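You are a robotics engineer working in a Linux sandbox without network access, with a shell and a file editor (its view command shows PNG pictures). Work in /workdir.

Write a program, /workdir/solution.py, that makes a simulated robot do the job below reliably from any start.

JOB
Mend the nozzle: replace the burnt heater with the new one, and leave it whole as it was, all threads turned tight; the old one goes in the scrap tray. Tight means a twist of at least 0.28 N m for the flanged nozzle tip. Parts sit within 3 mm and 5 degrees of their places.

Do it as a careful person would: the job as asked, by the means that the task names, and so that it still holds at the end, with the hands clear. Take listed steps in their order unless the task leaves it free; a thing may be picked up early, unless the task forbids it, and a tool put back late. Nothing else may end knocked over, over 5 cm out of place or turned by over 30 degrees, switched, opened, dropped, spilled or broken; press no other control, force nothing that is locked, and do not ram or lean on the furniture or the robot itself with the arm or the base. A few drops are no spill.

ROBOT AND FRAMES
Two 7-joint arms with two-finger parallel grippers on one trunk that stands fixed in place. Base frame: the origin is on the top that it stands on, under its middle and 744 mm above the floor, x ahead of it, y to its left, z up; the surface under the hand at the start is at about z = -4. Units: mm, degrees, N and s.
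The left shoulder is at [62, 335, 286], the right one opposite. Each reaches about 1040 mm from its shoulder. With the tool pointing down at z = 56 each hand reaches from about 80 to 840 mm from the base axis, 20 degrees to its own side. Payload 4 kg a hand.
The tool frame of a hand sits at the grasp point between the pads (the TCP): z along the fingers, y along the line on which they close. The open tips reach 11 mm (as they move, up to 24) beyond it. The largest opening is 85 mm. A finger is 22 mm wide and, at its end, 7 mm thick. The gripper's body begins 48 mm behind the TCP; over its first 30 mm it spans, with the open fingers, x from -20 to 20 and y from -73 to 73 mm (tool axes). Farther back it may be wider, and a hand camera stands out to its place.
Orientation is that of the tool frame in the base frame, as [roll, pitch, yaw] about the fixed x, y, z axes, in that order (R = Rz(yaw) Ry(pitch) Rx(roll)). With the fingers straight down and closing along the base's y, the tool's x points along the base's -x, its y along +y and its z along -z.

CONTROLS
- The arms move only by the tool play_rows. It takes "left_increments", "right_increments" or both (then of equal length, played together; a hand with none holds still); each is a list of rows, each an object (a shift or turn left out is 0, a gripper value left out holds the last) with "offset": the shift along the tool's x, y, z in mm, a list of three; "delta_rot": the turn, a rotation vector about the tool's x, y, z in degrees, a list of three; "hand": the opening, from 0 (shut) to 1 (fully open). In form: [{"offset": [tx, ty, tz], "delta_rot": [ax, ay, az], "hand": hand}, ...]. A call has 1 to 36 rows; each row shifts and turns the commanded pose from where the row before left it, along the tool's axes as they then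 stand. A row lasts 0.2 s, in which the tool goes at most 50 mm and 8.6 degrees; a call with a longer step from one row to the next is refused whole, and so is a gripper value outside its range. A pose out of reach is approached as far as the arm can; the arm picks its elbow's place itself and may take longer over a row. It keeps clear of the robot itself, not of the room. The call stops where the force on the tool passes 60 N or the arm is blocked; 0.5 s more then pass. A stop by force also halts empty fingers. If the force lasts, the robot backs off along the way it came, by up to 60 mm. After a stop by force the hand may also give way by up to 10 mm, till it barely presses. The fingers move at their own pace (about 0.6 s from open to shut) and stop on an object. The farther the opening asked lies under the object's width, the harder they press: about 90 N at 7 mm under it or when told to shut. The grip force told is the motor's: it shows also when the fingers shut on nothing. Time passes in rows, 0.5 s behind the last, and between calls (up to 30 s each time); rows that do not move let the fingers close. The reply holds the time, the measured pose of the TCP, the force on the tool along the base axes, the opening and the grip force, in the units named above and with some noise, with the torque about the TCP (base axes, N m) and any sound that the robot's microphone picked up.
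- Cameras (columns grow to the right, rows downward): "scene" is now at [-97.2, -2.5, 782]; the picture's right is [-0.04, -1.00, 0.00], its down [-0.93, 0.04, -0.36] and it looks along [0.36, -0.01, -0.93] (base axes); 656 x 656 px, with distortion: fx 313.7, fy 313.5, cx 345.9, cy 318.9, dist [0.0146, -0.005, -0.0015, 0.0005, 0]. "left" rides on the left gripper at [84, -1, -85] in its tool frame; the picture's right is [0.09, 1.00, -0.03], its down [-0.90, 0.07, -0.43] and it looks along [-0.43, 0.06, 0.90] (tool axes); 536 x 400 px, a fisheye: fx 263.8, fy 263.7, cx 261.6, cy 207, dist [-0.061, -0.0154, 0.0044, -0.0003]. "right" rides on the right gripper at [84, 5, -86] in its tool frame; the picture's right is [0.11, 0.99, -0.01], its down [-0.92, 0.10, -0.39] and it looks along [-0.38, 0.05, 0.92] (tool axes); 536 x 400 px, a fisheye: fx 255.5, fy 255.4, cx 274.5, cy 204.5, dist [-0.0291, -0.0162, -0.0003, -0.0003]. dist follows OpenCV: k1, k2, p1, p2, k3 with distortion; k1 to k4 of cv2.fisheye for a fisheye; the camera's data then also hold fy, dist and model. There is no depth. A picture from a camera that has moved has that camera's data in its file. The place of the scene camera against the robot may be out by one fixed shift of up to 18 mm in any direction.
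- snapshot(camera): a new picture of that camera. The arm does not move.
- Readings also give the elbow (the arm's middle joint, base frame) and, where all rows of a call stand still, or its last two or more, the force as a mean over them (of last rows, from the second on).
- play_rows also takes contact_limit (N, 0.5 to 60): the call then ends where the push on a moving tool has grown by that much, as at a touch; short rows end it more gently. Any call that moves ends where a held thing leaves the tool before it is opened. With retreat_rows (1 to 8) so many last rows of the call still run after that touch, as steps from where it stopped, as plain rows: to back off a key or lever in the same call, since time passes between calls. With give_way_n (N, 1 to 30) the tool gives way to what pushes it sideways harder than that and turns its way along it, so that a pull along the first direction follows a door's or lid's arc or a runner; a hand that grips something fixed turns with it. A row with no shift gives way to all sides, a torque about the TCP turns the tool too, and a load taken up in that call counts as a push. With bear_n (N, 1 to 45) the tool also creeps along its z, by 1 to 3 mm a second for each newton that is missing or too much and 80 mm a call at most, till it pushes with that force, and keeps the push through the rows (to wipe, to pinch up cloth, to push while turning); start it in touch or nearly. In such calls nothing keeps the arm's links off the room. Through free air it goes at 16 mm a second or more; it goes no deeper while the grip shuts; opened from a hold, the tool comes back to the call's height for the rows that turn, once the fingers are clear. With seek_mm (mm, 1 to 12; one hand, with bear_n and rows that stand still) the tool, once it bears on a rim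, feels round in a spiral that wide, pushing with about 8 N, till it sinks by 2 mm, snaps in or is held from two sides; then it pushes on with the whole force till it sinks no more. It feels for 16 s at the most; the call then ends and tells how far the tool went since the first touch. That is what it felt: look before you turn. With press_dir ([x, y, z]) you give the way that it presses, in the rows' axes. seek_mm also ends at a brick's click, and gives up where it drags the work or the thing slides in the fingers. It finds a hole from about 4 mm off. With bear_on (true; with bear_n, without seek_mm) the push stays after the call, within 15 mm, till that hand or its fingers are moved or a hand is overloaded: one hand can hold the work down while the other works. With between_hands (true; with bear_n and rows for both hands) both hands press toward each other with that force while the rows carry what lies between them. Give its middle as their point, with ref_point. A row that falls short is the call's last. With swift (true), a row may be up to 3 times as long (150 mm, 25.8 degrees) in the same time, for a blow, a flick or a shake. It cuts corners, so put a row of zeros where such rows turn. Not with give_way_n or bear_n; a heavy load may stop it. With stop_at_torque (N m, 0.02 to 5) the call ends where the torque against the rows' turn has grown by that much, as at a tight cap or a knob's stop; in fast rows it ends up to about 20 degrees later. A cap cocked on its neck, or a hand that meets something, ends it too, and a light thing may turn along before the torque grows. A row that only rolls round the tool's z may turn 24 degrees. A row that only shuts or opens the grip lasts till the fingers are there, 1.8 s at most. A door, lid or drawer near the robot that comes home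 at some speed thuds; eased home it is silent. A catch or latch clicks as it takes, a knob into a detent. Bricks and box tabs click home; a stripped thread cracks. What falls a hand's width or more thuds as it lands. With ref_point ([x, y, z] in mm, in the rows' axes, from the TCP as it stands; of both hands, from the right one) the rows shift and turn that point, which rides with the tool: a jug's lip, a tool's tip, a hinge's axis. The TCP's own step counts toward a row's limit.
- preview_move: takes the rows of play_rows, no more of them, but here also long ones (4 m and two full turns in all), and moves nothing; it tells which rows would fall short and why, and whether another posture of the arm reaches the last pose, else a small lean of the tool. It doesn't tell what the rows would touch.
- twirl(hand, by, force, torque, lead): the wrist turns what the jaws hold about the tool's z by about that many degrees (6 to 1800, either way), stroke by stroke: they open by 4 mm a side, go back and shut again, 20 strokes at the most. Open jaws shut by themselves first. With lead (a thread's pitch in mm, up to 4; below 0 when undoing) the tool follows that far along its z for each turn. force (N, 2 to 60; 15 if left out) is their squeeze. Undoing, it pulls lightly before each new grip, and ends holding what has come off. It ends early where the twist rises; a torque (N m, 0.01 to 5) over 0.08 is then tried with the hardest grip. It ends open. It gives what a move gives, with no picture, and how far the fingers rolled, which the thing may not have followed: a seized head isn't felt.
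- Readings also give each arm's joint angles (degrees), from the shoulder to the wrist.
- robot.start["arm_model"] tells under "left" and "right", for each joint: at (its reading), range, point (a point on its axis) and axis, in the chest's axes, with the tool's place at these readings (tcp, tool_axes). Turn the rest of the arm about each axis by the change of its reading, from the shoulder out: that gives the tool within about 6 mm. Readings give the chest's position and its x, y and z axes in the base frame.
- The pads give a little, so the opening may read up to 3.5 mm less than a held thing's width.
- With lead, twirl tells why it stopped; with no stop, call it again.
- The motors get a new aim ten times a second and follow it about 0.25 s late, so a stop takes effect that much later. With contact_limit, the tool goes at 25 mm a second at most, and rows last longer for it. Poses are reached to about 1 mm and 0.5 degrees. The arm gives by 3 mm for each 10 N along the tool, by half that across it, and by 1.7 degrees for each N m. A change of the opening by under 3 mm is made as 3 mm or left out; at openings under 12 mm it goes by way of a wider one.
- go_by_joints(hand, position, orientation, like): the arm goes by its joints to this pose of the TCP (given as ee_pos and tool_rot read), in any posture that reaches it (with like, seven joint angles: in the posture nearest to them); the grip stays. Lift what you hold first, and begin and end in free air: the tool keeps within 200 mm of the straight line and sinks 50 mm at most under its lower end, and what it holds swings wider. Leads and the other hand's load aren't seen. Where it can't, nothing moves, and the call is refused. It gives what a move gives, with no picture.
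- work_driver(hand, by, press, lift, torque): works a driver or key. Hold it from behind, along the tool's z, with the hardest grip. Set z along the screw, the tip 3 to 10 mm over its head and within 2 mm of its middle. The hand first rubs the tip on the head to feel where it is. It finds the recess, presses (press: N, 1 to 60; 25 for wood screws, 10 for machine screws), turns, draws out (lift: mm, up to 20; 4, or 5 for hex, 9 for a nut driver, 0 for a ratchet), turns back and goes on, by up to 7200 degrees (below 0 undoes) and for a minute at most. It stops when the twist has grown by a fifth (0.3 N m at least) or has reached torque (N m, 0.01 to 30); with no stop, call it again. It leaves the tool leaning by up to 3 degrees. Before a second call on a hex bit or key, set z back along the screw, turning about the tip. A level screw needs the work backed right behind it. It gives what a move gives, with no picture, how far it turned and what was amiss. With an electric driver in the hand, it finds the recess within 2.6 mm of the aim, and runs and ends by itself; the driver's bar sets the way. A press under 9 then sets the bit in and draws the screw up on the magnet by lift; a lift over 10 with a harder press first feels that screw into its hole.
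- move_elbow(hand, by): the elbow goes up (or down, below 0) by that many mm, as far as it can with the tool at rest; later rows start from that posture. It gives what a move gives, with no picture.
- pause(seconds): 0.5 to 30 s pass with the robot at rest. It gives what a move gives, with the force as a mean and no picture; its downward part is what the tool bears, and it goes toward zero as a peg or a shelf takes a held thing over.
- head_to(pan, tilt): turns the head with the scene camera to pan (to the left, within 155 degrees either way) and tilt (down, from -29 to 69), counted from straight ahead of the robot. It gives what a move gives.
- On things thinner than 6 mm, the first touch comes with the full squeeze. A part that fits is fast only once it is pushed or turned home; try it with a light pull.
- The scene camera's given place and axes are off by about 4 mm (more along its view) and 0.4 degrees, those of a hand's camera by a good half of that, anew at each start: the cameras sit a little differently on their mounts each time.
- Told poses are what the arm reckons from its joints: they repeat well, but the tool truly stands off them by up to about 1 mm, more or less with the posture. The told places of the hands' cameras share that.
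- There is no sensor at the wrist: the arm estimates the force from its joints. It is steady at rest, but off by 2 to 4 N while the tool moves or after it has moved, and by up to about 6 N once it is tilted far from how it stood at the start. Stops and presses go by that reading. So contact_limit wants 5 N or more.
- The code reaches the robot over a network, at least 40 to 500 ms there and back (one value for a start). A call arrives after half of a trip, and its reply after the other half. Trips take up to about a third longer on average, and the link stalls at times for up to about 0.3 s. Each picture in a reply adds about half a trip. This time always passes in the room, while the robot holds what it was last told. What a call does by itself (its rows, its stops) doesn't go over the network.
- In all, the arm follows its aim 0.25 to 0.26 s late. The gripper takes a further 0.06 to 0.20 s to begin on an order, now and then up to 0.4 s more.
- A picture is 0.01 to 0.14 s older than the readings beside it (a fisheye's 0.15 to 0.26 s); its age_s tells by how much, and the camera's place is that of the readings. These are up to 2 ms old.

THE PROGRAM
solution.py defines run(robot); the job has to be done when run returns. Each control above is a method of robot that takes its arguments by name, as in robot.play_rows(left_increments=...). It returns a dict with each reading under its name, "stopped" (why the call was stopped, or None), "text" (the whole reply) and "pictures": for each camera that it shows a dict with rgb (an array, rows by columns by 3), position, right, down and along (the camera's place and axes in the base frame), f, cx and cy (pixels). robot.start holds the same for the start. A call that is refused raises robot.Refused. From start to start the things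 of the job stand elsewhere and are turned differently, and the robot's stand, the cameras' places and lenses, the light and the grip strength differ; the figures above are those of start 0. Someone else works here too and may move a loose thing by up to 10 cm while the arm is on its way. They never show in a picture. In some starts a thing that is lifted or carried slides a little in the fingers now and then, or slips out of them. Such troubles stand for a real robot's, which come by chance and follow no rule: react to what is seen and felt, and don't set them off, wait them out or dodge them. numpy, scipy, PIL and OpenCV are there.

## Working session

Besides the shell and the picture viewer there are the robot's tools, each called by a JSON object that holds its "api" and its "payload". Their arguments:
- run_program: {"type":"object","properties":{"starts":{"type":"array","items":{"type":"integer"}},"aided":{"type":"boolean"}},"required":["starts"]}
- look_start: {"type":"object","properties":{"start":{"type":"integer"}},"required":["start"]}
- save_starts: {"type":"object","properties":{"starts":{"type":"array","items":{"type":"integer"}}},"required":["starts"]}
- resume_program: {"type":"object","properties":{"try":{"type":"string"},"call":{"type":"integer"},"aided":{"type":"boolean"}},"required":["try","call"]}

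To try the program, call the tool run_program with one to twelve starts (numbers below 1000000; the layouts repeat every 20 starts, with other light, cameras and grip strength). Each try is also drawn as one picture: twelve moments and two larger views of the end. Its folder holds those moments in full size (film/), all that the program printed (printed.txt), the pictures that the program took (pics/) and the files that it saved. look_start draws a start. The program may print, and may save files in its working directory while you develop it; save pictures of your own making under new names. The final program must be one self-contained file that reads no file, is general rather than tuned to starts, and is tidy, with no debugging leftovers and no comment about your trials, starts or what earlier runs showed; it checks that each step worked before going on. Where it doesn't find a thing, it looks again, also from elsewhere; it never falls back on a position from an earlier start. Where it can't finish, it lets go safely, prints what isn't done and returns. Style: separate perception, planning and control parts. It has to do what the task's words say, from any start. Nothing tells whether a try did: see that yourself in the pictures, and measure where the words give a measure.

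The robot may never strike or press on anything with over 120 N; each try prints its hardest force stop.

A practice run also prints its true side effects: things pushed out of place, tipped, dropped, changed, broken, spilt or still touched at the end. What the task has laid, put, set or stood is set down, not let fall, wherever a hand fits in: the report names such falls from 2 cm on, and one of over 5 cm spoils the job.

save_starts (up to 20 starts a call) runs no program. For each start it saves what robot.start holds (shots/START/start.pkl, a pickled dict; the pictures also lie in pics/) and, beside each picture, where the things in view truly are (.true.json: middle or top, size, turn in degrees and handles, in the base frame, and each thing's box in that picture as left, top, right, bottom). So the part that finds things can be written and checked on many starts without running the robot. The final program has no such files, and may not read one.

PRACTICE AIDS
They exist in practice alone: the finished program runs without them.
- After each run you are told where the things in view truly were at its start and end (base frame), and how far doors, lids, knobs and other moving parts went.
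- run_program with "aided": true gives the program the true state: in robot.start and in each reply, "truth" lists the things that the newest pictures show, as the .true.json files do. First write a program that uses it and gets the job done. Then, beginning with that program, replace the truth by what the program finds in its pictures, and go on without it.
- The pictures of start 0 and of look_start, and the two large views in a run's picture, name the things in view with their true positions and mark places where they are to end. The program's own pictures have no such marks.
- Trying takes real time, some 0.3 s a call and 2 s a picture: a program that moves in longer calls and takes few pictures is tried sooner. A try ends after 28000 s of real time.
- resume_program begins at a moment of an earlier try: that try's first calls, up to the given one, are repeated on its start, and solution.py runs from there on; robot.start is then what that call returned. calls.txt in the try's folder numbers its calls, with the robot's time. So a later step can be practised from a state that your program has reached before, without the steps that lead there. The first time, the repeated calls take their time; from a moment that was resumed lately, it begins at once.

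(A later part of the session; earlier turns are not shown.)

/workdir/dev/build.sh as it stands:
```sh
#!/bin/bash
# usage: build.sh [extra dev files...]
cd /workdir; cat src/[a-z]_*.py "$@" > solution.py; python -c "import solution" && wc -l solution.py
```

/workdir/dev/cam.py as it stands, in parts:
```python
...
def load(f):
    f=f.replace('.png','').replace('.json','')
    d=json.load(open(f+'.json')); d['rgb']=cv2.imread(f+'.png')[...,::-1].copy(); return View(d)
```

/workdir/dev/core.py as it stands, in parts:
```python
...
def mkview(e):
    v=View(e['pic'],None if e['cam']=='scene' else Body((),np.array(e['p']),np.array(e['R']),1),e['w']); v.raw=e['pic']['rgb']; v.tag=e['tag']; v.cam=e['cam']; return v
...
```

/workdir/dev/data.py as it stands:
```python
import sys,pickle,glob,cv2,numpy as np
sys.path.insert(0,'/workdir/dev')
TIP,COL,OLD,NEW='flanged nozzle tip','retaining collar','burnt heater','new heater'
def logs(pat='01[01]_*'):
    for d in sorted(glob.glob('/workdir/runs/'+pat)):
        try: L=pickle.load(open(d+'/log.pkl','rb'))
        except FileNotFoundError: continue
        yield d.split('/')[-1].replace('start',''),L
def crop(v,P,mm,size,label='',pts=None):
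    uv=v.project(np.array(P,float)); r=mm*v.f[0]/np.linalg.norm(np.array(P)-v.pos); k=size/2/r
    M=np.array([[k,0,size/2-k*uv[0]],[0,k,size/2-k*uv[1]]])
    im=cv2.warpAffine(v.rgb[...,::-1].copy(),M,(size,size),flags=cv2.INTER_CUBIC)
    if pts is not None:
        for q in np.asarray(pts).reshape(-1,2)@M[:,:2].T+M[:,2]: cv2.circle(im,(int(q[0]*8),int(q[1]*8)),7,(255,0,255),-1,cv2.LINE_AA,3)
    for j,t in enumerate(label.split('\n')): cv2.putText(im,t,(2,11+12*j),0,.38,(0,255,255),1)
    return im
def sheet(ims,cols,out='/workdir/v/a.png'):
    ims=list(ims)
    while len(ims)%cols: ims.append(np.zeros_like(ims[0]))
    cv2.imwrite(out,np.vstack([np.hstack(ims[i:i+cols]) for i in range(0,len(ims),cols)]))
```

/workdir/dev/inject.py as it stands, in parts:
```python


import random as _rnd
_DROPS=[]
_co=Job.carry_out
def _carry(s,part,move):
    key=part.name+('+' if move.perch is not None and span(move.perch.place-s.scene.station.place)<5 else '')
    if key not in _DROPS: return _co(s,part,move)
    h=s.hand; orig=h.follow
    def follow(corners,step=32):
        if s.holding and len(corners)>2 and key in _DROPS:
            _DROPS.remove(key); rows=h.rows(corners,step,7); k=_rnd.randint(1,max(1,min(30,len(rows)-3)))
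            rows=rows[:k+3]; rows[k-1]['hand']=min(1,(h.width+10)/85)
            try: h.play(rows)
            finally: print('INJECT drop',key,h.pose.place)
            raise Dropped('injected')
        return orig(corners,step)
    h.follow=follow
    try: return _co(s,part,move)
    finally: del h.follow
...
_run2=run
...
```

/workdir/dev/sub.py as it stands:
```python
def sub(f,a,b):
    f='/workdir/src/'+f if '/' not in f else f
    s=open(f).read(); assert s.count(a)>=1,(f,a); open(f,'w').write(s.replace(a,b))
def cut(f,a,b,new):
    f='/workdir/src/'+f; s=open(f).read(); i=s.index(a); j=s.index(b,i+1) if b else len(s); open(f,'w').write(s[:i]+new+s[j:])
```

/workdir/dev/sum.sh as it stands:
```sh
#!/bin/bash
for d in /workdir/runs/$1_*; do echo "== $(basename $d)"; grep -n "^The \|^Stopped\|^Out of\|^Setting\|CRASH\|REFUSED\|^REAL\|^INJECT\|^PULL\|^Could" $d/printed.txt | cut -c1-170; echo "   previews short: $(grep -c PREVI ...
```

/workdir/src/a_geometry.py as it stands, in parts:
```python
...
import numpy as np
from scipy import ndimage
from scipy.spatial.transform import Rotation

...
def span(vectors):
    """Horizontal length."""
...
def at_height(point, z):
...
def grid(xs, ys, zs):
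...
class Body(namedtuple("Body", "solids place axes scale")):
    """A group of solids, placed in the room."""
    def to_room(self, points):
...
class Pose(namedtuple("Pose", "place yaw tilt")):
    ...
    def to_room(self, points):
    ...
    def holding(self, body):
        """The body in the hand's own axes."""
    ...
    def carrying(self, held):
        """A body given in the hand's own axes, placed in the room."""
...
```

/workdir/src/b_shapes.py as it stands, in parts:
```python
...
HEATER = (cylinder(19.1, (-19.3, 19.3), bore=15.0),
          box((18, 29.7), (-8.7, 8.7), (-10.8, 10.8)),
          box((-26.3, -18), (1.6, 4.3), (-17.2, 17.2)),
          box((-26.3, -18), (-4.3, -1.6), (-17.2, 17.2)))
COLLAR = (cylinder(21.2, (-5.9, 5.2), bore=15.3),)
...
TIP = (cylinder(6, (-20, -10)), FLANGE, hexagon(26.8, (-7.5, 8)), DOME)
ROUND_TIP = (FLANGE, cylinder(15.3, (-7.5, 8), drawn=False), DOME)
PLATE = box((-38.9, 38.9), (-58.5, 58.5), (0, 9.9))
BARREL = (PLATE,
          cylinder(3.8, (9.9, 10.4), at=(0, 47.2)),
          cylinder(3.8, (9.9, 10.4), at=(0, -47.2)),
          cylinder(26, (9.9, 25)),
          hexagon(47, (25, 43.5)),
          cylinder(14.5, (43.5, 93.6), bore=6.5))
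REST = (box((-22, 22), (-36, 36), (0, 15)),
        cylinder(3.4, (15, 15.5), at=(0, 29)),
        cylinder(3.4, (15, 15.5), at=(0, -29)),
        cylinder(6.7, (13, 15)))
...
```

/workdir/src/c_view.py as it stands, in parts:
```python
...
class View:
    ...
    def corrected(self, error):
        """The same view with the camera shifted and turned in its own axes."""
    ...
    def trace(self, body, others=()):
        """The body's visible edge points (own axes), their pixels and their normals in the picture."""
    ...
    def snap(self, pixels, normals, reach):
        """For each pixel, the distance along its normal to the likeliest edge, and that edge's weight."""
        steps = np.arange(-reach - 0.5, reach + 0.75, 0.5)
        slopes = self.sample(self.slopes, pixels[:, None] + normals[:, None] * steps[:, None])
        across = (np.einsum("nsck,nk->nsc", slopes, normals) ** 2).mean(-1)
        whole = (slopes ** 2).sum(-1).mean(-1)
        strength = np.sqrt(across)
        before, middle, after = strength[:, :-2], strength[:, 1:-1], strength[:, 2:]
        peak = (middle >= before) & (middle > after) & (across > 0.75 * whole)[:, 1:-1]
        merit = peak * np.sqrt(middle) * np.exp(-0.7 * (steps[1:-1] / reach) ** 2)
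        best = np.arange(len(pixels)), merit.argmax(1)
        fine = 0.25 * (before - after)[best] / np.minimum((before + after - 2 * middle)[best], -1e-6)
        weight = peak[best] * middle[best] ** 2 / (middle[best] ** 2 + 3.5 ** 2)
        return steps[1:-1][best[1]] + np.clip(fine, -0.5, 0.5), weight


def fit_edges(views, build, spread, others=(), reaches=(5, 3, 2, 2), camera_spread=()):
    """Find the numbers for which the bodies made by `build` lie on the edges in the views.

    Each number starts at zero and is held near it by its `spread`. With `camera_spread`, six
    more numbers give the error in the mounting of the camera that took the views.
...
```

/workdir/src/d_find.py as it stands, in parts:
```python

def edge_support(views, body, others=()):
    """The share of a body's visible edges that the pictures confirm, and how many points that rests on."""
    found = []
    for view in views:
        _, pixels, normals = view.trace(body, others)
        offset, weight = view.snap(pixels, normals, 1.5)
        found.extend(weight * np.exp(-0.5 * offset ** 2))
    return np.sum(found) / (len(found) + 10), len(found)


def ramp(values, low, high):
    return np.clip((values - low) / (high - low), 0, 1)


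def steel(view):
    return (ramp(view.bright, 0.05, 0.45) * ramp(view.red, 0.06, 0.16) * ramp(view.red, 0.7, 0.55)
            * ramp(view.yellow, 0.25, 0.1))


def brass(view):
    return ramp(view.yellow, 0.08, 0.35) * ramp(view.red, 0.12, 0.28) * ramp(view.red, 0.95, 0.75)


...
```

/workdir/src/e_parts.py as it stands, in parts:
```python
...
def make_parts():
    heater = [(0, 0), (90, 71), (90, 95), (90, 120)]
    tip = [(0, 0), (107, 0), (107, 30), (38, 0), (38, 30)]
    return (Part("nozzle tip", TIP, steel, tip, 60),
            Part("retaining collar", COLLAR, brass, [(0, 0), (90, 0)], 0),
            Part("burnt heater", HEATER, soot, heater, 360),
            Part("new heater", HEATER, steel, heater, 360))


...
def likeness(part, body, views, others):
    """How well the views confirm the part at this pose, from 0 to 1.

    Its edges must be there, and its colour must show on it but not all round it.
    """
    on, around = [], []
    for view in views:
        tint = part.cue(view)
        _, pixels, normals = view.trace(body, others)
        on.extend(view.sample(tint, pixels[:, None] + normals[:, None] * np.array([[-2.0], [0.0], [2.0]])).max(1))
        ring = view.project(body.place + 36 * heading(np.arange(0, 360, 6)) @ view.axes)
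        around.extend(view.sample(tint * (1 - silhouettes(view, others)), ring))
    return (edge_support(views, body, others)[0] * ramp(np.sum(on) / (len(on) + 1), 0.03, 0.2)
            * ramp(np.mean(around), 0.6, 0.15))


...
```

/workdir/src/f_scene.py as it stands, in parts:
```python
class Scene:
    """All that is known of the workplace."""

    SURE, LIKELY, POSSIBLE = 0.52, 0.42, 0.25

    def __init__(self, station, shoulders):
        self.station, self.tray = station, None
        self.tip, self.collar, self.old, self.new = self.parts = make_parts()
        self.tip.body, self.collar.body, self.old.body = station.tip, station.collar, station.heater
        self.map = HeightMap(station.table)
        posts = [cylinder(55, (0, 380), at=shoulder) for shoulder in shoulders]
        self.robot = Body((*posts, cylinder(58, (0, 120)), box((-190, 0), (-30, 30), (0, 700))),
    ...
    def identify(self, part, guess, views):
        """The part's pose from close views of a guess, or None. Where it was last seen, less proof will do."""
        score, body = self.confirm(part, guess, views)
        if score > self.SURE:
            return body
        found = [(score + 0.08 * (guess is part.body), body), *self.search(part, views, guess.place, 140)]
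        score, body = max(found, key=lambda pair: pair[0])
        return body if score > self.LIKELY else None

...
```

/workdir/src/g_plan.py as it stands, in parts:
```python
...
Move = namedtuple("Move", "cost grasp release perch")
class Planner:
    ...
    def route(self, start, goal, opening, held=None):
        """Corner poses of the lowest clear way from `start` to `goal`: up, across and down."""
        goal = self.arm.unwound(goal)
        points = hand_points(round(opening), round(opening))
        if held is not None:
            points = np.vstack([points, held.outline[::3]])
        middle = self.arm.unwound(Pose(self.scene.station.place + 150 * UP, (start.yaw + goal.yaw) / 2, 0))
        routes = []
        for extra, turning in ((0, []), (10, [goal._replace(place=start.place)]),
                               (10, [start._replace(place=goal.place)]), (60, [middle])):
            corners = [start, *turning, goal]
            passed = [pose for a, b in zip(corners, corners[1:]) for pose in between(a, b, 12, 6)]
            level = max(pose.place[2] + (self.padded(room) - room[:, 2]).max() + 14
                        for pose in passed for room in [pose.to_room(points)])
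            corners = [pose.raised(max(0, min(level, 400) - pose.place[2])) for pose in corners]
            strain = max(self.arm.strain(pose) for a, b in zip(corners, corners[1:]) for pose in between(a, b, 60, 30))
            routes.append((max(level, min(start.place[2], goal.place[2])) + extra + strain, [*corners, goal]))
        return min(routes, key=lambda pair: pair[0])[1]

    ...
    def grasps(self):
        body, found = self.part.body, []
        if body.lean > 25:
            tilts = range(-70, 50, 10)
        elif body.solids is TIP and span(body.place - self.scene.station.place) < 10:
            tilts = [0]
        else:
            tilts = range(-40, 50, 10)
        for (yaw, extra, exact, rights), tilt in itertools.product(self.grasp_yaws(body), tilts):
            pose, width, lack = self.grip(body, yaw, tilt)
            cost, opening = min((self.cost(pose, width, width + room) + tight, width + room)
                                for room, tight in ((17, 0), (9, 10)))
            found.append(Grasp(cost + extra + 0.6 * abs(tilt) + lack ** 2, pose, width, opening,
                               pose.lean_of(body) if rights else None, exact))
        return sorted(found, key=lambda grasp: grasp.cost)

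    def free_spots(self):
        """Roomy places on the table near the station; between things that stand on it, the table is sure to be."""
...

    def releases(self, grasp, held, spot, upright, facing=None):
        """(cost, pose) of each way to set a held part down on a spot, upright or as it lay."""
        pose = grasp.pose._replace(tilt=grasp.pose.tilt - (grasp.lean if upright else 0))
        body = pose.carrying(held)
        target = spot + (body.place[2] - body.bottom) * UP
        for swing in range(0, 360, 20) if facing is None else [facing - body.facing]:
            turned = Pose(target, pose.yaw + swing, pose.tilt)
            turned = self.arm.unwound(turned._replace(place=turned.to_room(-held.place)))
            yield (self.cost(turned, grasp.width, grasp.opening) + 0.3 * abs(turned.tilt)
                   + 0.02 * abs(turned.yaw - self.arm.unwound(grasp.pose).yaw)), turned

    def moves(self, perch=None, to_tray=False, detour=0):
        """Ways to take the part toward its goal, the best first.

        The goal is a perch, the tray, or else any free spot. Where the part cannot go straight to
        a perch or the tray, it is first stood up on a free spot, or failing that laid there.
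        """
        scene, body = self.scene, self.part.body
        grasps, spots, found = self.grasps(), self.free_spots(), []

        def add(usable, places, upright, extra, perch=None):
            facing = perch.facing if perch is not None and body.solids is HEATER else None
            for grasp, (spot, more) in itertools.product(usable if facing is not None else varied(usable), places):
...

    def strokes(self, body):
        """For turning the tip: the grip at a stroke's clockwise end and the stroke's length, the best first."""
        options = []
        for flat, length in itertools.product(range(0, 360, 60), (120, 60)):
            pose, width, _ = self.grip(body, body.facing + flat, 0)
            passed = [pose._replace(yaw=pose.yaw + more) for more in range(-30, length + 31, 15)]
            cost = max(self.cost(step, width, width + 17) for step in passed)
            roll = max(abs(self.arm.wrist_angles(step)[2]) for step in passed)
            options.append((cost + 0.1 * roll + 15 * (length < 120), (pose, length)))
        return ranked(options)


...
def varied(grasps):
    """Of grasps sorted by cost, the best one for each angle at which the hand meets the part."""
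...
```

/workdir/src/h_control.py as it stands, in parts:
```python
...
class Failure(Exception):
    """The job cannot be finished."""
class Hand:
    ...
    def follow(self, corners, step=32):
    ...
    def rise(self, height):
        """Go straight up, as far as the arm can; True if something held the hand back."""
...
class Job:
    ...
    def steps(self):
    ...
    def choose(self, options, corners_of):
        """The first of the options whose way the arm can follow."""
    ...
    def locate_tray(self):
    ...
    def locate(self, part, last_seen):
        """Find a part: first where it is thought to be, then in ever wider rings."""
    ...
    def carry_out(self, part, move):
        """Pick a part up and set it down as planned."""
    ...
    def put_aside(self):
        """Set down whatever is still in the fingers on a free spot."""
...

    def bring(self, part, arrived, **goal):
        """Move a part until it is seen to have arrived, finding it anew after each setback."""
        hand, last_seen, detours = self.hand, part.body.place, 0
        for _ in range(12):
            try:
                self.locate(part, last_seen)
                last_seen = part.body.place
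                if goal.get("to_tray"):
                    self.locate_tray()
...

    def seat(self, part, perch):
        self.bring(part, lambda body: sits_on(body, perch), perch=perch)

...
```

```bash
cd /workdir/dev && cat > t16.py <<'E'
from core import *
import pickle,scipy.linalg as sl
from scipy.spatial import cKDTree
C=pickle.load(open('c1.pkl','rb'))+pickle.load(open('c2.pkl','rb'))
S=[BARREL,REST,TIP,COLLAR,HEATER]; parts={p.name:p for p in make_parts()}; run=None
for c in C:
    if c['run']!=run: run=c['run']; L=next(logs(run))[1]; cache={}
    if len(cache)>12: cache={}
    vs=[cache[i] if i in cache else cache.setdefault(i,mkview(L[i]).corrected(L[-1]['err'])) for i in c['ids']]
    part=parts[c['part']]; b=Body(part.solids,*c['body']); others=[Body(S[k],*o) for k,o in c['others']]
    tot=np.zeros(4); n=np.zeros(4); sq=0
    for v in vs:
        _,px,nr=v.trace(b,others); off,w=v.snap(px,nr,1.5); w=w*np.exp(-.5*off**2)
        if not len(px): continue
        known=np.vstack([v.trace(o,[b,*[x for x in others if x is not o]])[1] for o in others]+[[[-9,-9]]]); known2=np.vstack([v.trace(o,[x for x in others if x is not o])[1] for o in others]+[[[-9,-9]]])
        for j,keep in enumerate((np.ones(len(px),bool),cKDTree(known2).query(px)[0]>2.2)):
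            tot[2*j]+=w[keep].sum(); n[2*j]+=keep.sum()
            A=(nr[keep].T*w[keep])@nr[keep]; B=nr[keep].T@nr[keep]+np.eye(2)
            tot[2*j+1]+=sl.eigvalsh(A,B)[0]*keep.sum(); n[2*j+1]+=keep.sum()
    c['f']=tot/(n+10); c['g']=c['score']/max(c['f'][0],1e-3)
pickle.dump(C,open('c3.pkl','wb'))
for name in parts:
  for near in (True,False):
    T=[c for c in C if c['part']==name and c['ok'] and (c['far']<265)==near]; F=[c for c in C if c['part']==name and c['dist']>20 and (c['far']<265)==near]
    print(name,'near' if near else 'far',len(T),len(F))
    for j in range(4):
        print('   ',j,np.sort([c['f'][j]*min(c['g'],1) for c in T])[:9],np.sort([c['f'][j]*min(c['g'],1) for c in F])[::-1][:7])
E
time python t16.py
```

```text
nozzle tip near 68 16
    0 [0.35 0.37 0.37 0.45 0.46 0.46 0.48 0.49 0.49] [0.3  0.3  0.29 0.28 0.28 0.25 0.24]
    1 [0.31 0.34 0.35 0.39 0.41 0.42 0.42 0.43 0.43] [0.24 0.23 0.22 0.21 0.21 0.21 0.19]
    2 [0.35 0.36 0.37 0.45 0.46 0.46 0.46 0.47 0.5 ] [0.25 0.23 0.22 0.21 0.21 0.19 0.18]
    3 [0.32 0.34 0.35 0.36 0.4  0.41 0.42 0.42 0.43] [0.14 0.08 0.07 0.06 0.05 0.03 0.03]
nozzle tip far 4 24
    0 [0.3  0.33 0.34 0.37] [0.4  0.34 0.3  0.29 0.28 0.28 0.23]
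    1 [0.25 0.29 0.3  0.33] [0.36 0.3  0.27 0.21 0.16 0.14 0.14]
    2 [0.31 0.33 0.35 0.38] [0.29 0.28 0.23 0.2  0.18 0.17 0.16]
    3 [0.25 0.28 0.31 0.33] [0.09 0.05 0.05 0.04 0.03 0.03 0.03]
retaining collar near 45 0
    0 [0.59 0.62 0.62 0.65 0.66 0.66 0.68 0.69 0.7 ] []
    1 [0.49 0.51 0.55 0.56 0.58 0.58 0.61 0.61 0.62] []
    2 [0.57 0.57 0.57 0.57 0.58 0.59 0.61 0.62 0.63] []
    3 [0.36 0.4  0.4  0.41 0.42 0.43 0.43 0.45 0.45] []
retaining collar far 4 3
    0 [0.74 0.76 0.78 0.79] [0.28 0.28 0.23]
    1 [0.67 0.69 0.71 0.73] [0.1  0.06 0.06]
    2 [0.76 0.76 0.78 0.79] [0.09 0.03 0.03]
    3 [0.63 0.69 0.71 0.73] [0.02 0.02 0.  ]
burnt heater near 27 4
    0 [0.45 0.45 0.47 0.47 0.48 0.49 0.53 0.53 0.53] [0.3  0.27 0.25 0.21]
    1 [0.32 0.34 0.35 0.35 0.35 0.36 0.39 0.41 0.43] [0.24 0.21 0.09 0.08]
    2 [0.47 0.47 0.48 0.48 0.48 0.51 0.53 0.54 0.55] [0.35 0.22 0.1  0.09]
    3 [0.32 0.34 0.35 0.35 0.36 0.36 0.4  0.4  0.44] [0.24 0.07 0.05 0.03]
burnt heater far 1 5
    0 [0.54] [0.29 0.26 0.21 0.2  0.18]
    1 [0.5] [0.12 0.08 0.05 0.03 0.02]
    2 [0.54] [0.29 0.26 0.21 0.2  0.18]
    3 [0.5] [0.12 0.08 0.05 0.03 0.02]
new heater near 52 34
    0 [0.28 0.39 0.45 0.45 0.47 0.48 0.48 0.48 0.49] [0.34 0.31 0.31 0.31 0.3  0.3  0.3 ]
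    1 [0.26 0.34 0.38 0.39 0.39 0.42 0.42 0.43 0.43] [0.27 0.21 0.21 0.2  0.18 0.16 0.16]
    2 [0.28 0.37 0.4  0.45 0.47 0.48 0.48 0.48 0.48] [0.31 0.31 0.31 0.3  0.3  0.29 0.28]
    3 [0.26 0.31 0.31 0.34 0.34 0.38 0.39 0.4  0.43] [0.21 0.16 0.16 0.16 0.16 0.15 0.14]
new heater far 2 16
    0 [0.51 0.69] [0.34 0.33 0.3  0.29 0.28 0.26 0.25]
    1 [0.44 0.63] [0.21 0.2  0.18 0.18 0.15 0.14 0.13]
    2 [0.51 0.69] [0.25 0.23 0.23 0.22 0.19 0.19 0.19]
    3 [0.44 0.63] [0.18 0.18 0.12 0.09 0.09 0.04 0.04]
real	0m58.932s
user	0m58.736s
sys	0m0.340s
```

```bash
cd /workdir/dev && python - <<'E'
from sub import *
sub('a_geometry.py','from scipy import ndimage\n','from scipy import linalg, ndimage\nfrom scipy.spatial import KDTree\n')
cut('d_find.py','def edge_support','def ramp','''def edge_support(views, body, others=()):
    """The share of a body's visible edges that the pictures confirm, and how many points that rests on."""
    found = np.concatenate([view.agreement(*view.trace(body, others)[1:]) for view in views])
    return found.sum() / (len(found) + 10), len(found)


def own_support(views, body, others):
    """Like `edge_support`, but for the worst confirmed direction, and without edges that other bodies explain."""
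    total, count = 0, 10
    others = [other for other in others if span(other.place - body.place) < 130]
    for view in views:
        _, pixels, normals = view.trace(body, others)
        explained = np.vstack([np.zeros(2), *(view.trace(other, others)[1] for other in others)])
        own = KDTree(explained).query(pixels)[0] > 2.2
        pixels, normals = pixels[own], normals[own]
        confirmed = (normals.T * view.agreement(pixels, normals)) @ normals
        total += len(pixels) * linalg.eigvalsh(confirmed, normals.T @ normals + np.eye(2))[0]
        count += len(pixels)
    return total / count


''')
sub('c_view.py','''        return steps[1:-1][best[1]] + np.clip(fine, -0.5, 0.5), weight
''','''        return steps[1:-1][best[1]] + np.clip(fine, -0.5, 0.5), weight

    def agreement(self, pixels, normals):
        """How well each pixel lies on an edge with its normal, from 0 to 1."""
        offset, weight = self.snap(pixels, normals, 1.5)
        return weight * np.exp(-0.5 * offset ** 2)
''')
sub('e_parts.py','(edge_support(views, body, others)[0] * ramp','(own_support(views, body, others) * ramp')
sub('f_scene.py','0.52, 0.42, 0.25','0.38, 0.25, 0.14')
sub('f_scene.py','score + 0.08 *','score + 0.05 *')

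cut('g_plan.py','    def releases','        body = pose.carrying(held)','''    def releases(self, grasp, spot, lean, facing):
        """(cost, pose) of each way to set the part down on a spot with this lean or, with None, as it lay."""
        held = grasp.pose.holding(self.part.body)
        righted = 0 if lean is None else grasp.lean - np.copysign(lean, grasp.lean)
        pose = grasp.pose._replace(tilt=grasp.pose.tilt - righted)
''')
cut('g_plan.py','        The goal is a perch','    def strokes','''        The goal is a perch, the tray, or else any free spot. A part that cannot go straight there is
        first stood up: on a free spot or, if it is the tip, in its rest. One that lies on its side is
        turned so far that it settles on its foot or, failing that, is laid where there is more room.
        """
        scene, body = self.scene, self.part.body
        grasps, spots, found = self.grasps(), self.free_spots(), []

        def add(usable, places, lean, extra, perch=None):
            facing = perch.facing if perch is not None and body.solids is HEATER else None
            for grasp, (spot, more) in itertools.product(usable if facing is not None else varied(usable), places):
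                ways = sorted(self.releases(grasp, spot, lean, facing), key=lambda way: way[0])
                found.extend(Move(grasp.cost + cost + extra + more, grasp, pose, perch) for cost, pose in ways[:2])

        def add_perch(usable, perch, extra):
            add(usable, [(at_height(perch.place, perch.bottom), 0)], 0, extra, perch)

        righting = [grasp for grasp in grasps if grasp.lean is not None]
        if body.lean > 60:
            add(righting, spots, TIP_LEAN if body.solids is TIP else 20, 80 + detour)
        elif body.solids is TIP:
            add_perch(righting, scene.station.rested_tip, 80 + detour)
        else:
            add(righting, spots, 0, 80 + detour)
        if body.lean > 25:
            add(grasps, [(spot, cost) for spot, cost in spots if span(spot - body.place) > 40], None, 220 + detour)
        if perch is not None:
            add_perch([grasp for grasp in righting if grasp.exact], perch, 0)
        elif to_tray:
            offsets = grid([-25, 0, 25], [-8, 0, 8], [4]).reshape(-1, 3)[::2]
            places = [(scene.tray.to_room(offset), 0.2 * span(offset)) for offset in offsets]
            add(grasps, places, 0 if body.lean < 25 else None, 0)
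        return sorted(found, key=lambda move: move.cost)

''')
sub('b_shapes.py','ROUND_TIP =','TIP_LEAN = 38\nROUND_TIP =')
sub('e_parts.py','(38, 0), (38, 30)','(TIP_LEAN, 0), (TIP_LEAN, 30)')
sub('g_plan.py','''        routes = []
        for extra, turning in ((0, []), (10, [goal._replace(place=start.place)]),
                               (10, [start._replace(place=goal.place)]), (60, [middle])):
''','''        ways = [(0, []), (60, [middle])]
        ways += [(10, [start._replace(place=place), goal._replace(place=place)])
                 for place in np.linspace(start.place, goal.place, 3)]
        routes = []
        for extra, turning in ways:
''')
cut('h_control.py','    def bring','    def seat','''    def move_on(self, part, detour, **goal):
        """Carry out the best move toward a goal that the arm can follow."""
        hand, planner = self.hand, self.planner(part)

        def way(move):
            there = planner.route(hand.pose, move.grasp.pose, move.grasp.opening)
            return there + planner.route(there[-1], move.release, move.grasp.width, move.grasp.pose.holding(part.body))
        self.carry_out(part, self.choose(planner.moves(detour=detour, **goal), way))

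    def bring(self, part, arrived, **goal):
        """Move a part until it is seen to have arrived. One that fell into its place is set down there anew."""
        hand, last_seen, moves, fell_at = self.hand, (part.body or self.scene.station).place, 0, -np.inf
        for count in range(14):
            try:
                self.locate(part, last_seen)
                last_seen = part.body.place
                if goal.get("to_tray"):
                    self.locate_tray()
                if arrived(part.body) and count > fell_at + 3:
                    return
                self.move_on(part, 40 * moves, **goal)
                last_seen, moves, fell_at = part.body.place, moves + 1, -np.inf
            except Setback as setback:
                print(f"The {part.name}: {setback}; trying again.")
                if self.holding and isinstance(setback, Dropped):
                    part.body, self.holding, moves, fell_at = None, None, 0, count
                elif self.holding:
                    self.put_aside()
                if part.body is None:
                    last_seen = hand.pose.place
                hand.rise(50)
        raise Failure(f"the {part.name} could not be brought to its place")

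''')
E
cd .. && dev/build.sh dev/tail.py dev/inject.py && cd dev && sed -i 's/>45\]/>-1]/' t14.py && python t14.py | sed 's/np.float64//g; s/Pose(place=array//g; s/\([0-9]\.[0-9]\)[0-9]*/\1/g' | grep -A1 "^017" | cut -c1-170
```

```text
1799 solution.py
017_start21 [434, 301, 10] [(array([414., 326.,  -8.]), 8), (array([234.,  46.,  -8.]), 20), (array([294., 166.,  -8.]), 25), (array([604., 166.,  -8.]), 72)]
   137 g0 ([435.8, 302.1,  18.  ]), yaw=(-58.0), tilt=0) 0 strain 0 ([407.4, 323.0,  18.2]), yaw=(-318.0), tilt=(-69.9)) 23 strain 23
--
017_start21 [235, 46, 10] [(array([414., 326.,  -8.]), 8), (array([234.,  46.,  -8.]), 20), (array([294., 166.,  -8.]), 25), (array([604., 166.,  -8.]), 72)]
   134 g0 ([236.9 ,  47.1,  18.  ]), yaw=(-59.0), tilt=0) 0 strain 0 ([407.4, 323.1,  18.2]), yaw=(-319.0), tilt=(-69.9)) 21 strain 21
--
017_start7 [158, -275, 17] [(array([ 191., -115.,   -2.]), 7), (array([   1., -165.,   -2.]), 26), (array([141.,  55.,  -2.]), 50), (array([131., 145.,  -2.]), 50)]
   255 g22 ([ 161.3, -275.0,   23.8]), yaw=(43.0), tilt=20) 0 strain 0 ([ 193.9, -115.1,   23.8]), yaw=(43.0), tilt=20) 0 strain 0
--
017_start7 [231, -195, 17] [(array([ 191., -115.,   -2.]), 7), (array([   1., -165.,   -2.]), 26), (array([141.,  55.,  -2.]), 50), (array([131., 145.,  -2.]), 50)]
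   187 g0 ([ 232.5, -196.7,   24.2]), yaw=(-137.9), tilt=0) 0 strain 0 ([124.8, 149.1,  25.0]), yaw=(-378.0), tilt=(-70.0)) 31 strain 31
--
017_start14 [33, -187, 8] [(array([294.,  35.,  -9.]), 10), (array([ 104., -145.,   -9.]), 13), (array([ 174., -205.,   -9.]), 16), (array([ -36., -175.,   -9.]), 21)]
   130 g24 ([  36.5, -182.9,   15.6]), yaw=(24.0), tilt=40) 0 strain 0 ([ 108.8, -145.3,   21.7]), yaw=(-155.9), tilt=(-29.9)) 0 strain 0
--
017_start14 [104, -145, 8] [(array([294.,  35.,  -9.]), 10), (array([ 104., -145.,   -9.]), 13), (array([ 174., -205.,   -9.]), 16), (array([ -36., -175.,   -9.]), 21)]
   120 g18 ([ 106.5, -141.4,   16.3]), yaw=(204.0), tilt=-30) 0 strain 0 ([289.1,  35.2,  20.9]), yaw=(-156.0), tilt=(39.9)) 0 strain 0
```

```bash
cd /workdir/dev && python - <<'E'
from sub import *
sub('g_plan.py','0.3 * abs(turned.tilt)','turned.tilt ** 2 / 70')
sub('g_plan.py','cost + extra + 0.6 * abs(tilt) + lack ** 2, pose','cost + extra + 0.4 * abs(tilt) + tilt ** 2 / 120 + lack ** 2, pose')
E
sed -i "s/^    _DROPS.extend.*/    _DROPS.extend(_rnd.choice([['new heater+','nozzle tip+'],['new heater+','nozzle tip','burnt heater'],['nozzle tip','new heater+'],['burnt heater','nozzle tip+']]))/" inject.py; cd .. && dev/build.sh dev/tail.py dev/inject.py
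```

```text
1799 solution.py
```

{"api": "run_program", "payload": {"starts": [2,7,14,21,13,25], "aided": true}}

```text
start 2: the program ran to its end; ended at 1579 s after 939 calls; force stops 0; side effects: none; picture: runs/018_start2/film.png
truly, at the start (base frame, mm): new heater middle [152.0, -161.0, 14.0], turned -5.0 degrees; retaining collar middle [186.0, -19.0, 83.0], turned -80.0 degrees; flanged nozzle tip middle [186.0, -19.0, 101.0], turned 82.0 degrees; burnt heater middle [183.0, -20.0, 57.0], turned -80.0 degrees; scrap tray top [176.0, 140.0, -2.0], turned -79.0 degrees; leaflet middle [452.0, -41.0, 125.0], turned -83.0 degrees; clogged filter cartridge middle [601.0, -411.0, 59.0], turned 100.0 degrees; mould cleaner spray middle [324.0, -440.0, 129.0], turned 48.0 degrees; steel flask middle [542.0, 310.0, 114.0], turned 52.0 degrees; scrap tray middle [176.0, 140.0, 8.0], turned -79.0 degrees
truly, at the end (base frame, mm): new heater middle [184.0, -20.0, 57.0], turned -81.0 degrees; retaining collar middle [186.0, -19.0, 83.0], turned -80.0 degrees; flanged nozzle tip middle [186.0, -19.0, 101.0], turned 82.0 degrees; burnt heater middle [187.0, 141.0, 17.0], turned -103.0 degrees; scrap tray top [183.0, 141.0, -2.0], turned -77.0 degrees; scrap tray middle [183.0, 141.0, 8.0], turned -77.0 degrees; leaflet middle [452.0, -41.0, 125.0], turned -83.0 degrees; steel flask middle [542.0, 310.0, 114.0], turned 52.0 degrees; mould cleaner spray middle [324.0, -440.0, 129.0], turned 48.0 degrees

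start 7: the program ran to its end; ended at 1149 s after 760 calls; force stops 0; side effects: none; picture: runs/018_start7/film.png
truly, at the start (base frame, mm): new heater middle [81.0, -154.0, 17.0], turned -129.0 degrees; retaining collar middle [241.0, 26.0, 86.0], turned -96.0 degrees; flanged nozzle tip middle [241.0, 26.0, 104.0], turned -96.0 degrees; burnt heater middle [238.0, 26.0, 60.0], turned -96.0 degrees; scrap tray top [256.0, 197.0, 1.0], turned -94.0 degrees; leaflet middle [480.0, -47.0, 121.0], turned -104.0 degrees; dusty filter cartridge middle [532.0, 314.0, 62.0], turned 34.0 degrees; scrap tray middle [256.0, 197.0, 12.0], turned -94.0 degrees; oil can middle [473.0, -412.0, 90.0], turned 141.0 degrees
truly, at the end (base frame, mm): new heater middle [238.0, 26.0, 60.0], turned -96.0 degrees; retaining collar middle [241.0, 25.0, 86.0], turned -98.0 degrees; flanged nozzle tip middle [241.0, 26.0, 104.0], turned -52.0 degrees; burnt heater middle [256.0, 195.0, 21.0], turned -16.0 degrees; scrap tray top [256.0, 197.0, 1.0], turned -94.0 degrees; scrap tray middle [256.0, 197.0, 12.0], turned -94.0 degrees; masterbatch jar middle [220.0, 462.0, 70.0], turned -162.0 degrees; dusty filter cartridge middle [532.0, 314.0, 62.0], turned 34.0 degrees; leaflet middle [480.0, -47.0, 121.0], turned -104.0 degrees

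start 14: the program ran to its end; ended at 1611 s after 958 calls; force stops 0; side effects: none; picture: runs/018_start14/film.png
truly, at the start (base frame, mm): new heater middle [72.0, -223.0, 9.0], turned -23.0 degrees; retaining collar middle [224.0, -84.0, 76.0], turned -97.0 degrees; flanged nozzle tip middle [224.0, -84.0, 95.0], turned -67.0 degrees; burnt heater middle [222.0, -84.0, 51.0], turned -97.0 degrees; scrap tray top [259.0, 180.0, -6.0], turned -87.0 degrees; mould cleaner spray middle [354.0, -423.0, 125.0], turned 78.0 degrees; leaflet middle [532.0, -132.0, 113.0], turned -92.0 degrees; scrap tray middle [259.0, 180.0, 5.0], turned -87.0 degrees
truly, at the end (base frame, mm): new heater middle [222.0, -84.0, 51.0], turned 82.0 degrees; retaining collar middle [224.0, -84.0, 76.0], turned -118.0 degrees; flanged nozzle tip middle [224.0, -84.0, 93.0], turned 48.0 degrees; burnt heater middle [257.0, 179.0, 13.0], turned -118.0 degrees; scrap tray top [259.0, 180.0, -6.0], turned -87.0 degrees; scrap tray middle [259.0, 180.0, 5.0], turned -87.0 degrees; mould cleaner spray middle [354.0, -423.0, 125.0], turned 78.0 degrees

start 21: the program ran to its end; ended at 1128 s after 693 calls; force stops 0; side effects: none; picture: runs/018_start21/film.png
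truly, at the start (base frame, mm): new heater middle [385.0, 252.0, 10.0], turned -53.0 degrees; retaining collar middle [434.0, 177.0, 77.0], turned -165.0 degrees; flanged nozzle tip middle [434.0, 177.0, 95.0], turned 50.0 degrees; burnt heater middle [433.0, 179.0, 52.0], turned -165.0 degrees; scrap tray top [563.0, 293.0, -4.0], turned -141.0 degrees; leaflet middle [406.0, -115.0, 123.0], turned -147.0 degrees; scrap tray middle [563.0, 293.0, 8.0], turned -141.0 degrees
truly, at the end (base frame, mm): new heater middle [434.0, 179.0, 52.0], turned -166.0 degrees; retaining collar middle [434.0, 176.0, 77.0], turned -166.0 degrees; flanged nozzle tip middle [434.0, 177.0, 94.0], turned -155.0 degrees; burnt heater middle [564.0, 295.0, 15.0], turned -166.0 degrees; scrap tray top [563.0, 293.0, -4.0], turned -141.0 degrees; scrap tray middle [563.0, 293.0, 8.0], turned -141.0 degrees

start 13: the program ran to its end; ended at 1104 s after 723 calls; force stops 0; side effects: noz new on the floor; picture: runs/018_start13/film.png
truly, at the start (base frame, mm): new heater middle [81.0, -134.0, 11.0], turned 80.0 degrees; retaining collar middle [237.0, -138.0, 76.0], turned -90.0 degrees; flanged nozzle tip middle [237.0, -138.0, 93.0], turned -90.0 degrees; burnt heater middle [235.0, -138.0, 52.0], turned -90.0 degrees; scrap tray top [199.0, 49.0, -4.0], turned -75.0 degrees; mould cleaner spray middle [385.0, -539.0, 127.0], turned 140.0 degrees; leaflet middle [485.0, -181.0, 122.0], turned -95.0 degrees
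truly, at the end (base frame, mm): retaining collar middle [207.0, -259.0, -3.0], turned -90.0 degrees; flanged nozzle tip middle [297.0, -262.0, 19.0], turned -82.0 degrees; burnt heater middle [206.0, 52.0, 15.0], turned -52.0 degrees; scrap tray top [203.0, 51.0, -4.0], turned -73.0 degrees; leaflet middle [485.0, -181.0, 122.0], turned -95.0 degrees; mould cleaner spray middle [385.0, -539.0, 127.0], turned 140.0 degrees

start 25: the program ran to its end; ended at 1318 s after 834 calls; force stops 0; side effects: none; picture: runs/018_start25/film.png
truly, at the start (base frame, mm): new heater middle [582.0, 79.0, 18.0], turned -117.0 degrees; retaining collar middle [528.0, 1.0, 84.0], turned 171.0 degrees; flanged nozzle tip middle [528.0, 1.0, 101.0], turned 171.0 degrees; burnt heater middle [528.0, 3.0, 59.0], turned 171.0 degrees; scrap tray top [729.0, 43.0, 3.0], turned 162.0 degrees; leaflet middle [447.0, -214.0, 135.0], turned 172.0 degrees
truly, at the end (base frame, mm): new heater middle [528.0, 4.0, 59.0], turned -9.0 degrees; retaining collar middle [527.0, 1.0, 84.0], turned 174.0 degrees; flanged nozzle tip middle [528.0, 1.0, 101.0], turned -120.0 degrees; burnt heater middle [731.0, 43.0, 22.0], turned 111.0 degrees; scrap tray top [730.0, 42.0, 3.0], turned 162.0 degrees; scrap tray middle [730.0, 42.0, 14.0], turned 162.0 degrees; oil can middle [899.0, -270.0, 92.0], turned 124.0 degrees
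```

```bash
cd /workdir && dev/sum.sh 018
```

```text
== 018_start13
158:INJECT drop nozzle tip [ 288.1 -243.3  133.2]
159:The nozzle tip: injected; trying again.
323:INJECT drop burnt heater [201.2  48.9  99.2]
324:The burnt heater: injected; trying again.
399:INJECT drop new heater+ [ 130.9 -135.9  129.1]
400:The new heater: injected; trying again.
482:The new heater: the arm cannot reach there; trying again.
547:Stopped: the new heater was not found. Not done: fit the new heater, the collar and the tip; turn the tip tight; check the finished work.
549:REAL 913 CPU 171
   previews short: 43
== 018_start14
139:INJECT drop nozzle tip [ 269.  -216.5  111.7]
140:The nozzle tip: injected; trying again.
250:INJECT drop burnt heater [237.9  24.5 127.9]
251:The burnt heater: injected; trying again.
330:INJECT drop new heater+ [ 129.9 -169.8  308.1]
331:The new heater: injected; trying again.
389:The new heater: it slipped out of the fingers; trying again.
417:The new heater: it slipped out of the fingers; trying again.
571:PULL_TIGHT 0.05 idle -0.21 (0.0s)
609:PULL_TIGHT 0.01 idle -0.21 (0.0s)
634:PULL_TIGHT 0.04 idle -0.15 (0.0s)
673:PULL_TIGHT 0.01 idle -0.05 (0.0s)
697:PULL_TIGHT 0.01 idle -0.29 (0.0s)
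736:PULL_TIGHT 0.00 idle -0.21 (0.0s)
771:PULL_TIGHT 1.09 idle -0.06 (0.0s)
798:The nozzle is mended.
800:REAL 1190 CPU 112
   previews short: 0
== 018_start2
207:INJECT drop burnt heater [176.6 140.2  77.9]
208:The burnt heater: injected; trying again.
234:The burnt heater: it is no longer where it was; trying again.
371:INJECT drop nozzle tip+ [185.1 -19.5 144.2]
372:The nozzle tip: injected; trying again.
423:The nozzle tip: it is no longer where it was; trying again.
464:The nozzle tip: the arm fell short of its goal; trying again.
475:The nozzle tip: the arm fell short of its goal; trying again.
500:The nozzle tip: it slipped out of the fingers; trying again.
728:PULL_TIGHT 0.62 idle -0.17 (0.0s)
755:The nozzle is mended.
757:REAL 1225 CPU 159
   previews short: 23
== 018_start21
242:INJECT drop new heater+ [414.8 207.8 129. ]
243:The new heater: injected; trying again.
402:INJECT drop nozzle tip+ [349.5 104.5 135.5]
403:The nozzle tip: injected; trying again.
528:PULL_TIGHT 0.65 idle -0.09 (0.0s)
554:The nozzle is mended.
556:REAL 878 CPU 96
   previews short: 0
== 018_start25
144:INJECT drop nozzle tip [395.1 -38.2  70.2]
145:The nozzle tip: injected; trying again.
293:INJECT drop new heater+ [569.1  57.  136.1]
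294:The new heater: injected; trying again.
387:The retaining collar: it slipped out of the fingers; trying again.
523:PULL_TIGHT 0.04 idle 0.19 (0.0s)
555:PULL_TIGHT -0.07 idle 0.12 (0.0s)
580:PULL_TIGHT 0.01 idle -0.03 (0.0s)
605:PULL_TIGHT -0.01 idle 0.13 (0.0s)
630:PULL_TIGHT 0.01 idle 0.04 (0.0s)
655:PULL_TIGHT 0.15 idle 0.06 (0.0s)
669:PULL_TIGHT 0.55 idle 0.24 (0.0s)
696:The nozzle is mended.
698:REAL 999 CPU 80
   previews short: 0
== 018_start7
264:INJECT drop new heater+ [140.6 -87.1 139.1]
265:The new heater: injected; trying again.
316:The new heater: it is no longer where it was; trying again.
414:INJECT drop nozzle tip+ [259.1 -26.7 146.6]
415:The nozzle tip: injected; trying again.
493:PULL_TIGHT 0.04 idle -0.30 (0.0s)
539:PULL_TIGHT 0.04 idle -0.13 (0.0s)
564:PULL_TIGHT -0.05 idle -0.11 (0.0s)
593:PULL_TIGHT 0.68 idle -0.12 (0.0s)
620:The nozzle is mended.
622:REAL 887 CPU 95
   previews short: 0
```

```bash
cd /workdir; ls; wc -l src/*; cat dev/build.sh; cat dev/sum.sh; ls runs | tail -30
```

```text
dev
pics
runs
shots
solution.py
src
start0
v
  231 src/a_geometry.py
   25 src/b_shapes.py
  152 src/c_view.py
  217 src/d_find.py
  102 src/e_parts.py
   95 src/f_scene.py
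  280 src/g_plan.py
  610 src/h_control.py
 1712 total
#!/bin/bash
# usage: build.sh [extra dev files...]
cd /workdir; cat src/[a-z]_*.py "$@" > solution.py; python -c "import solution" && wc -l solution.py
#!/bin/bash
for d in /workdir/runs/$1_*; do echo "== $(basename $d)"; grep -n "^The \|^Stopped\|^Out of\|^Setting\|CRASH\|REFUSED\|^REAL\|^INJECT\|^PULL\|^Could" $d/printed.txt | cut -c1-170; echo "   previews short: $(grep -c PREVIEW $d/printed.txt)"; done
015_start19
015_start2
015_start3
015_start5
015_start6
015_start7
015_start8
015_start9
016_start13
016_start14
016_start15
016_start16
016_start17
016_start18
016_start2
016_start21
016_start25
016_start3
016_start6
016_start7
017_start14
017_start2
017_start21
017_start7
018_start13
018_start14
018_start2
018_start21
018_start25
018_start7
```

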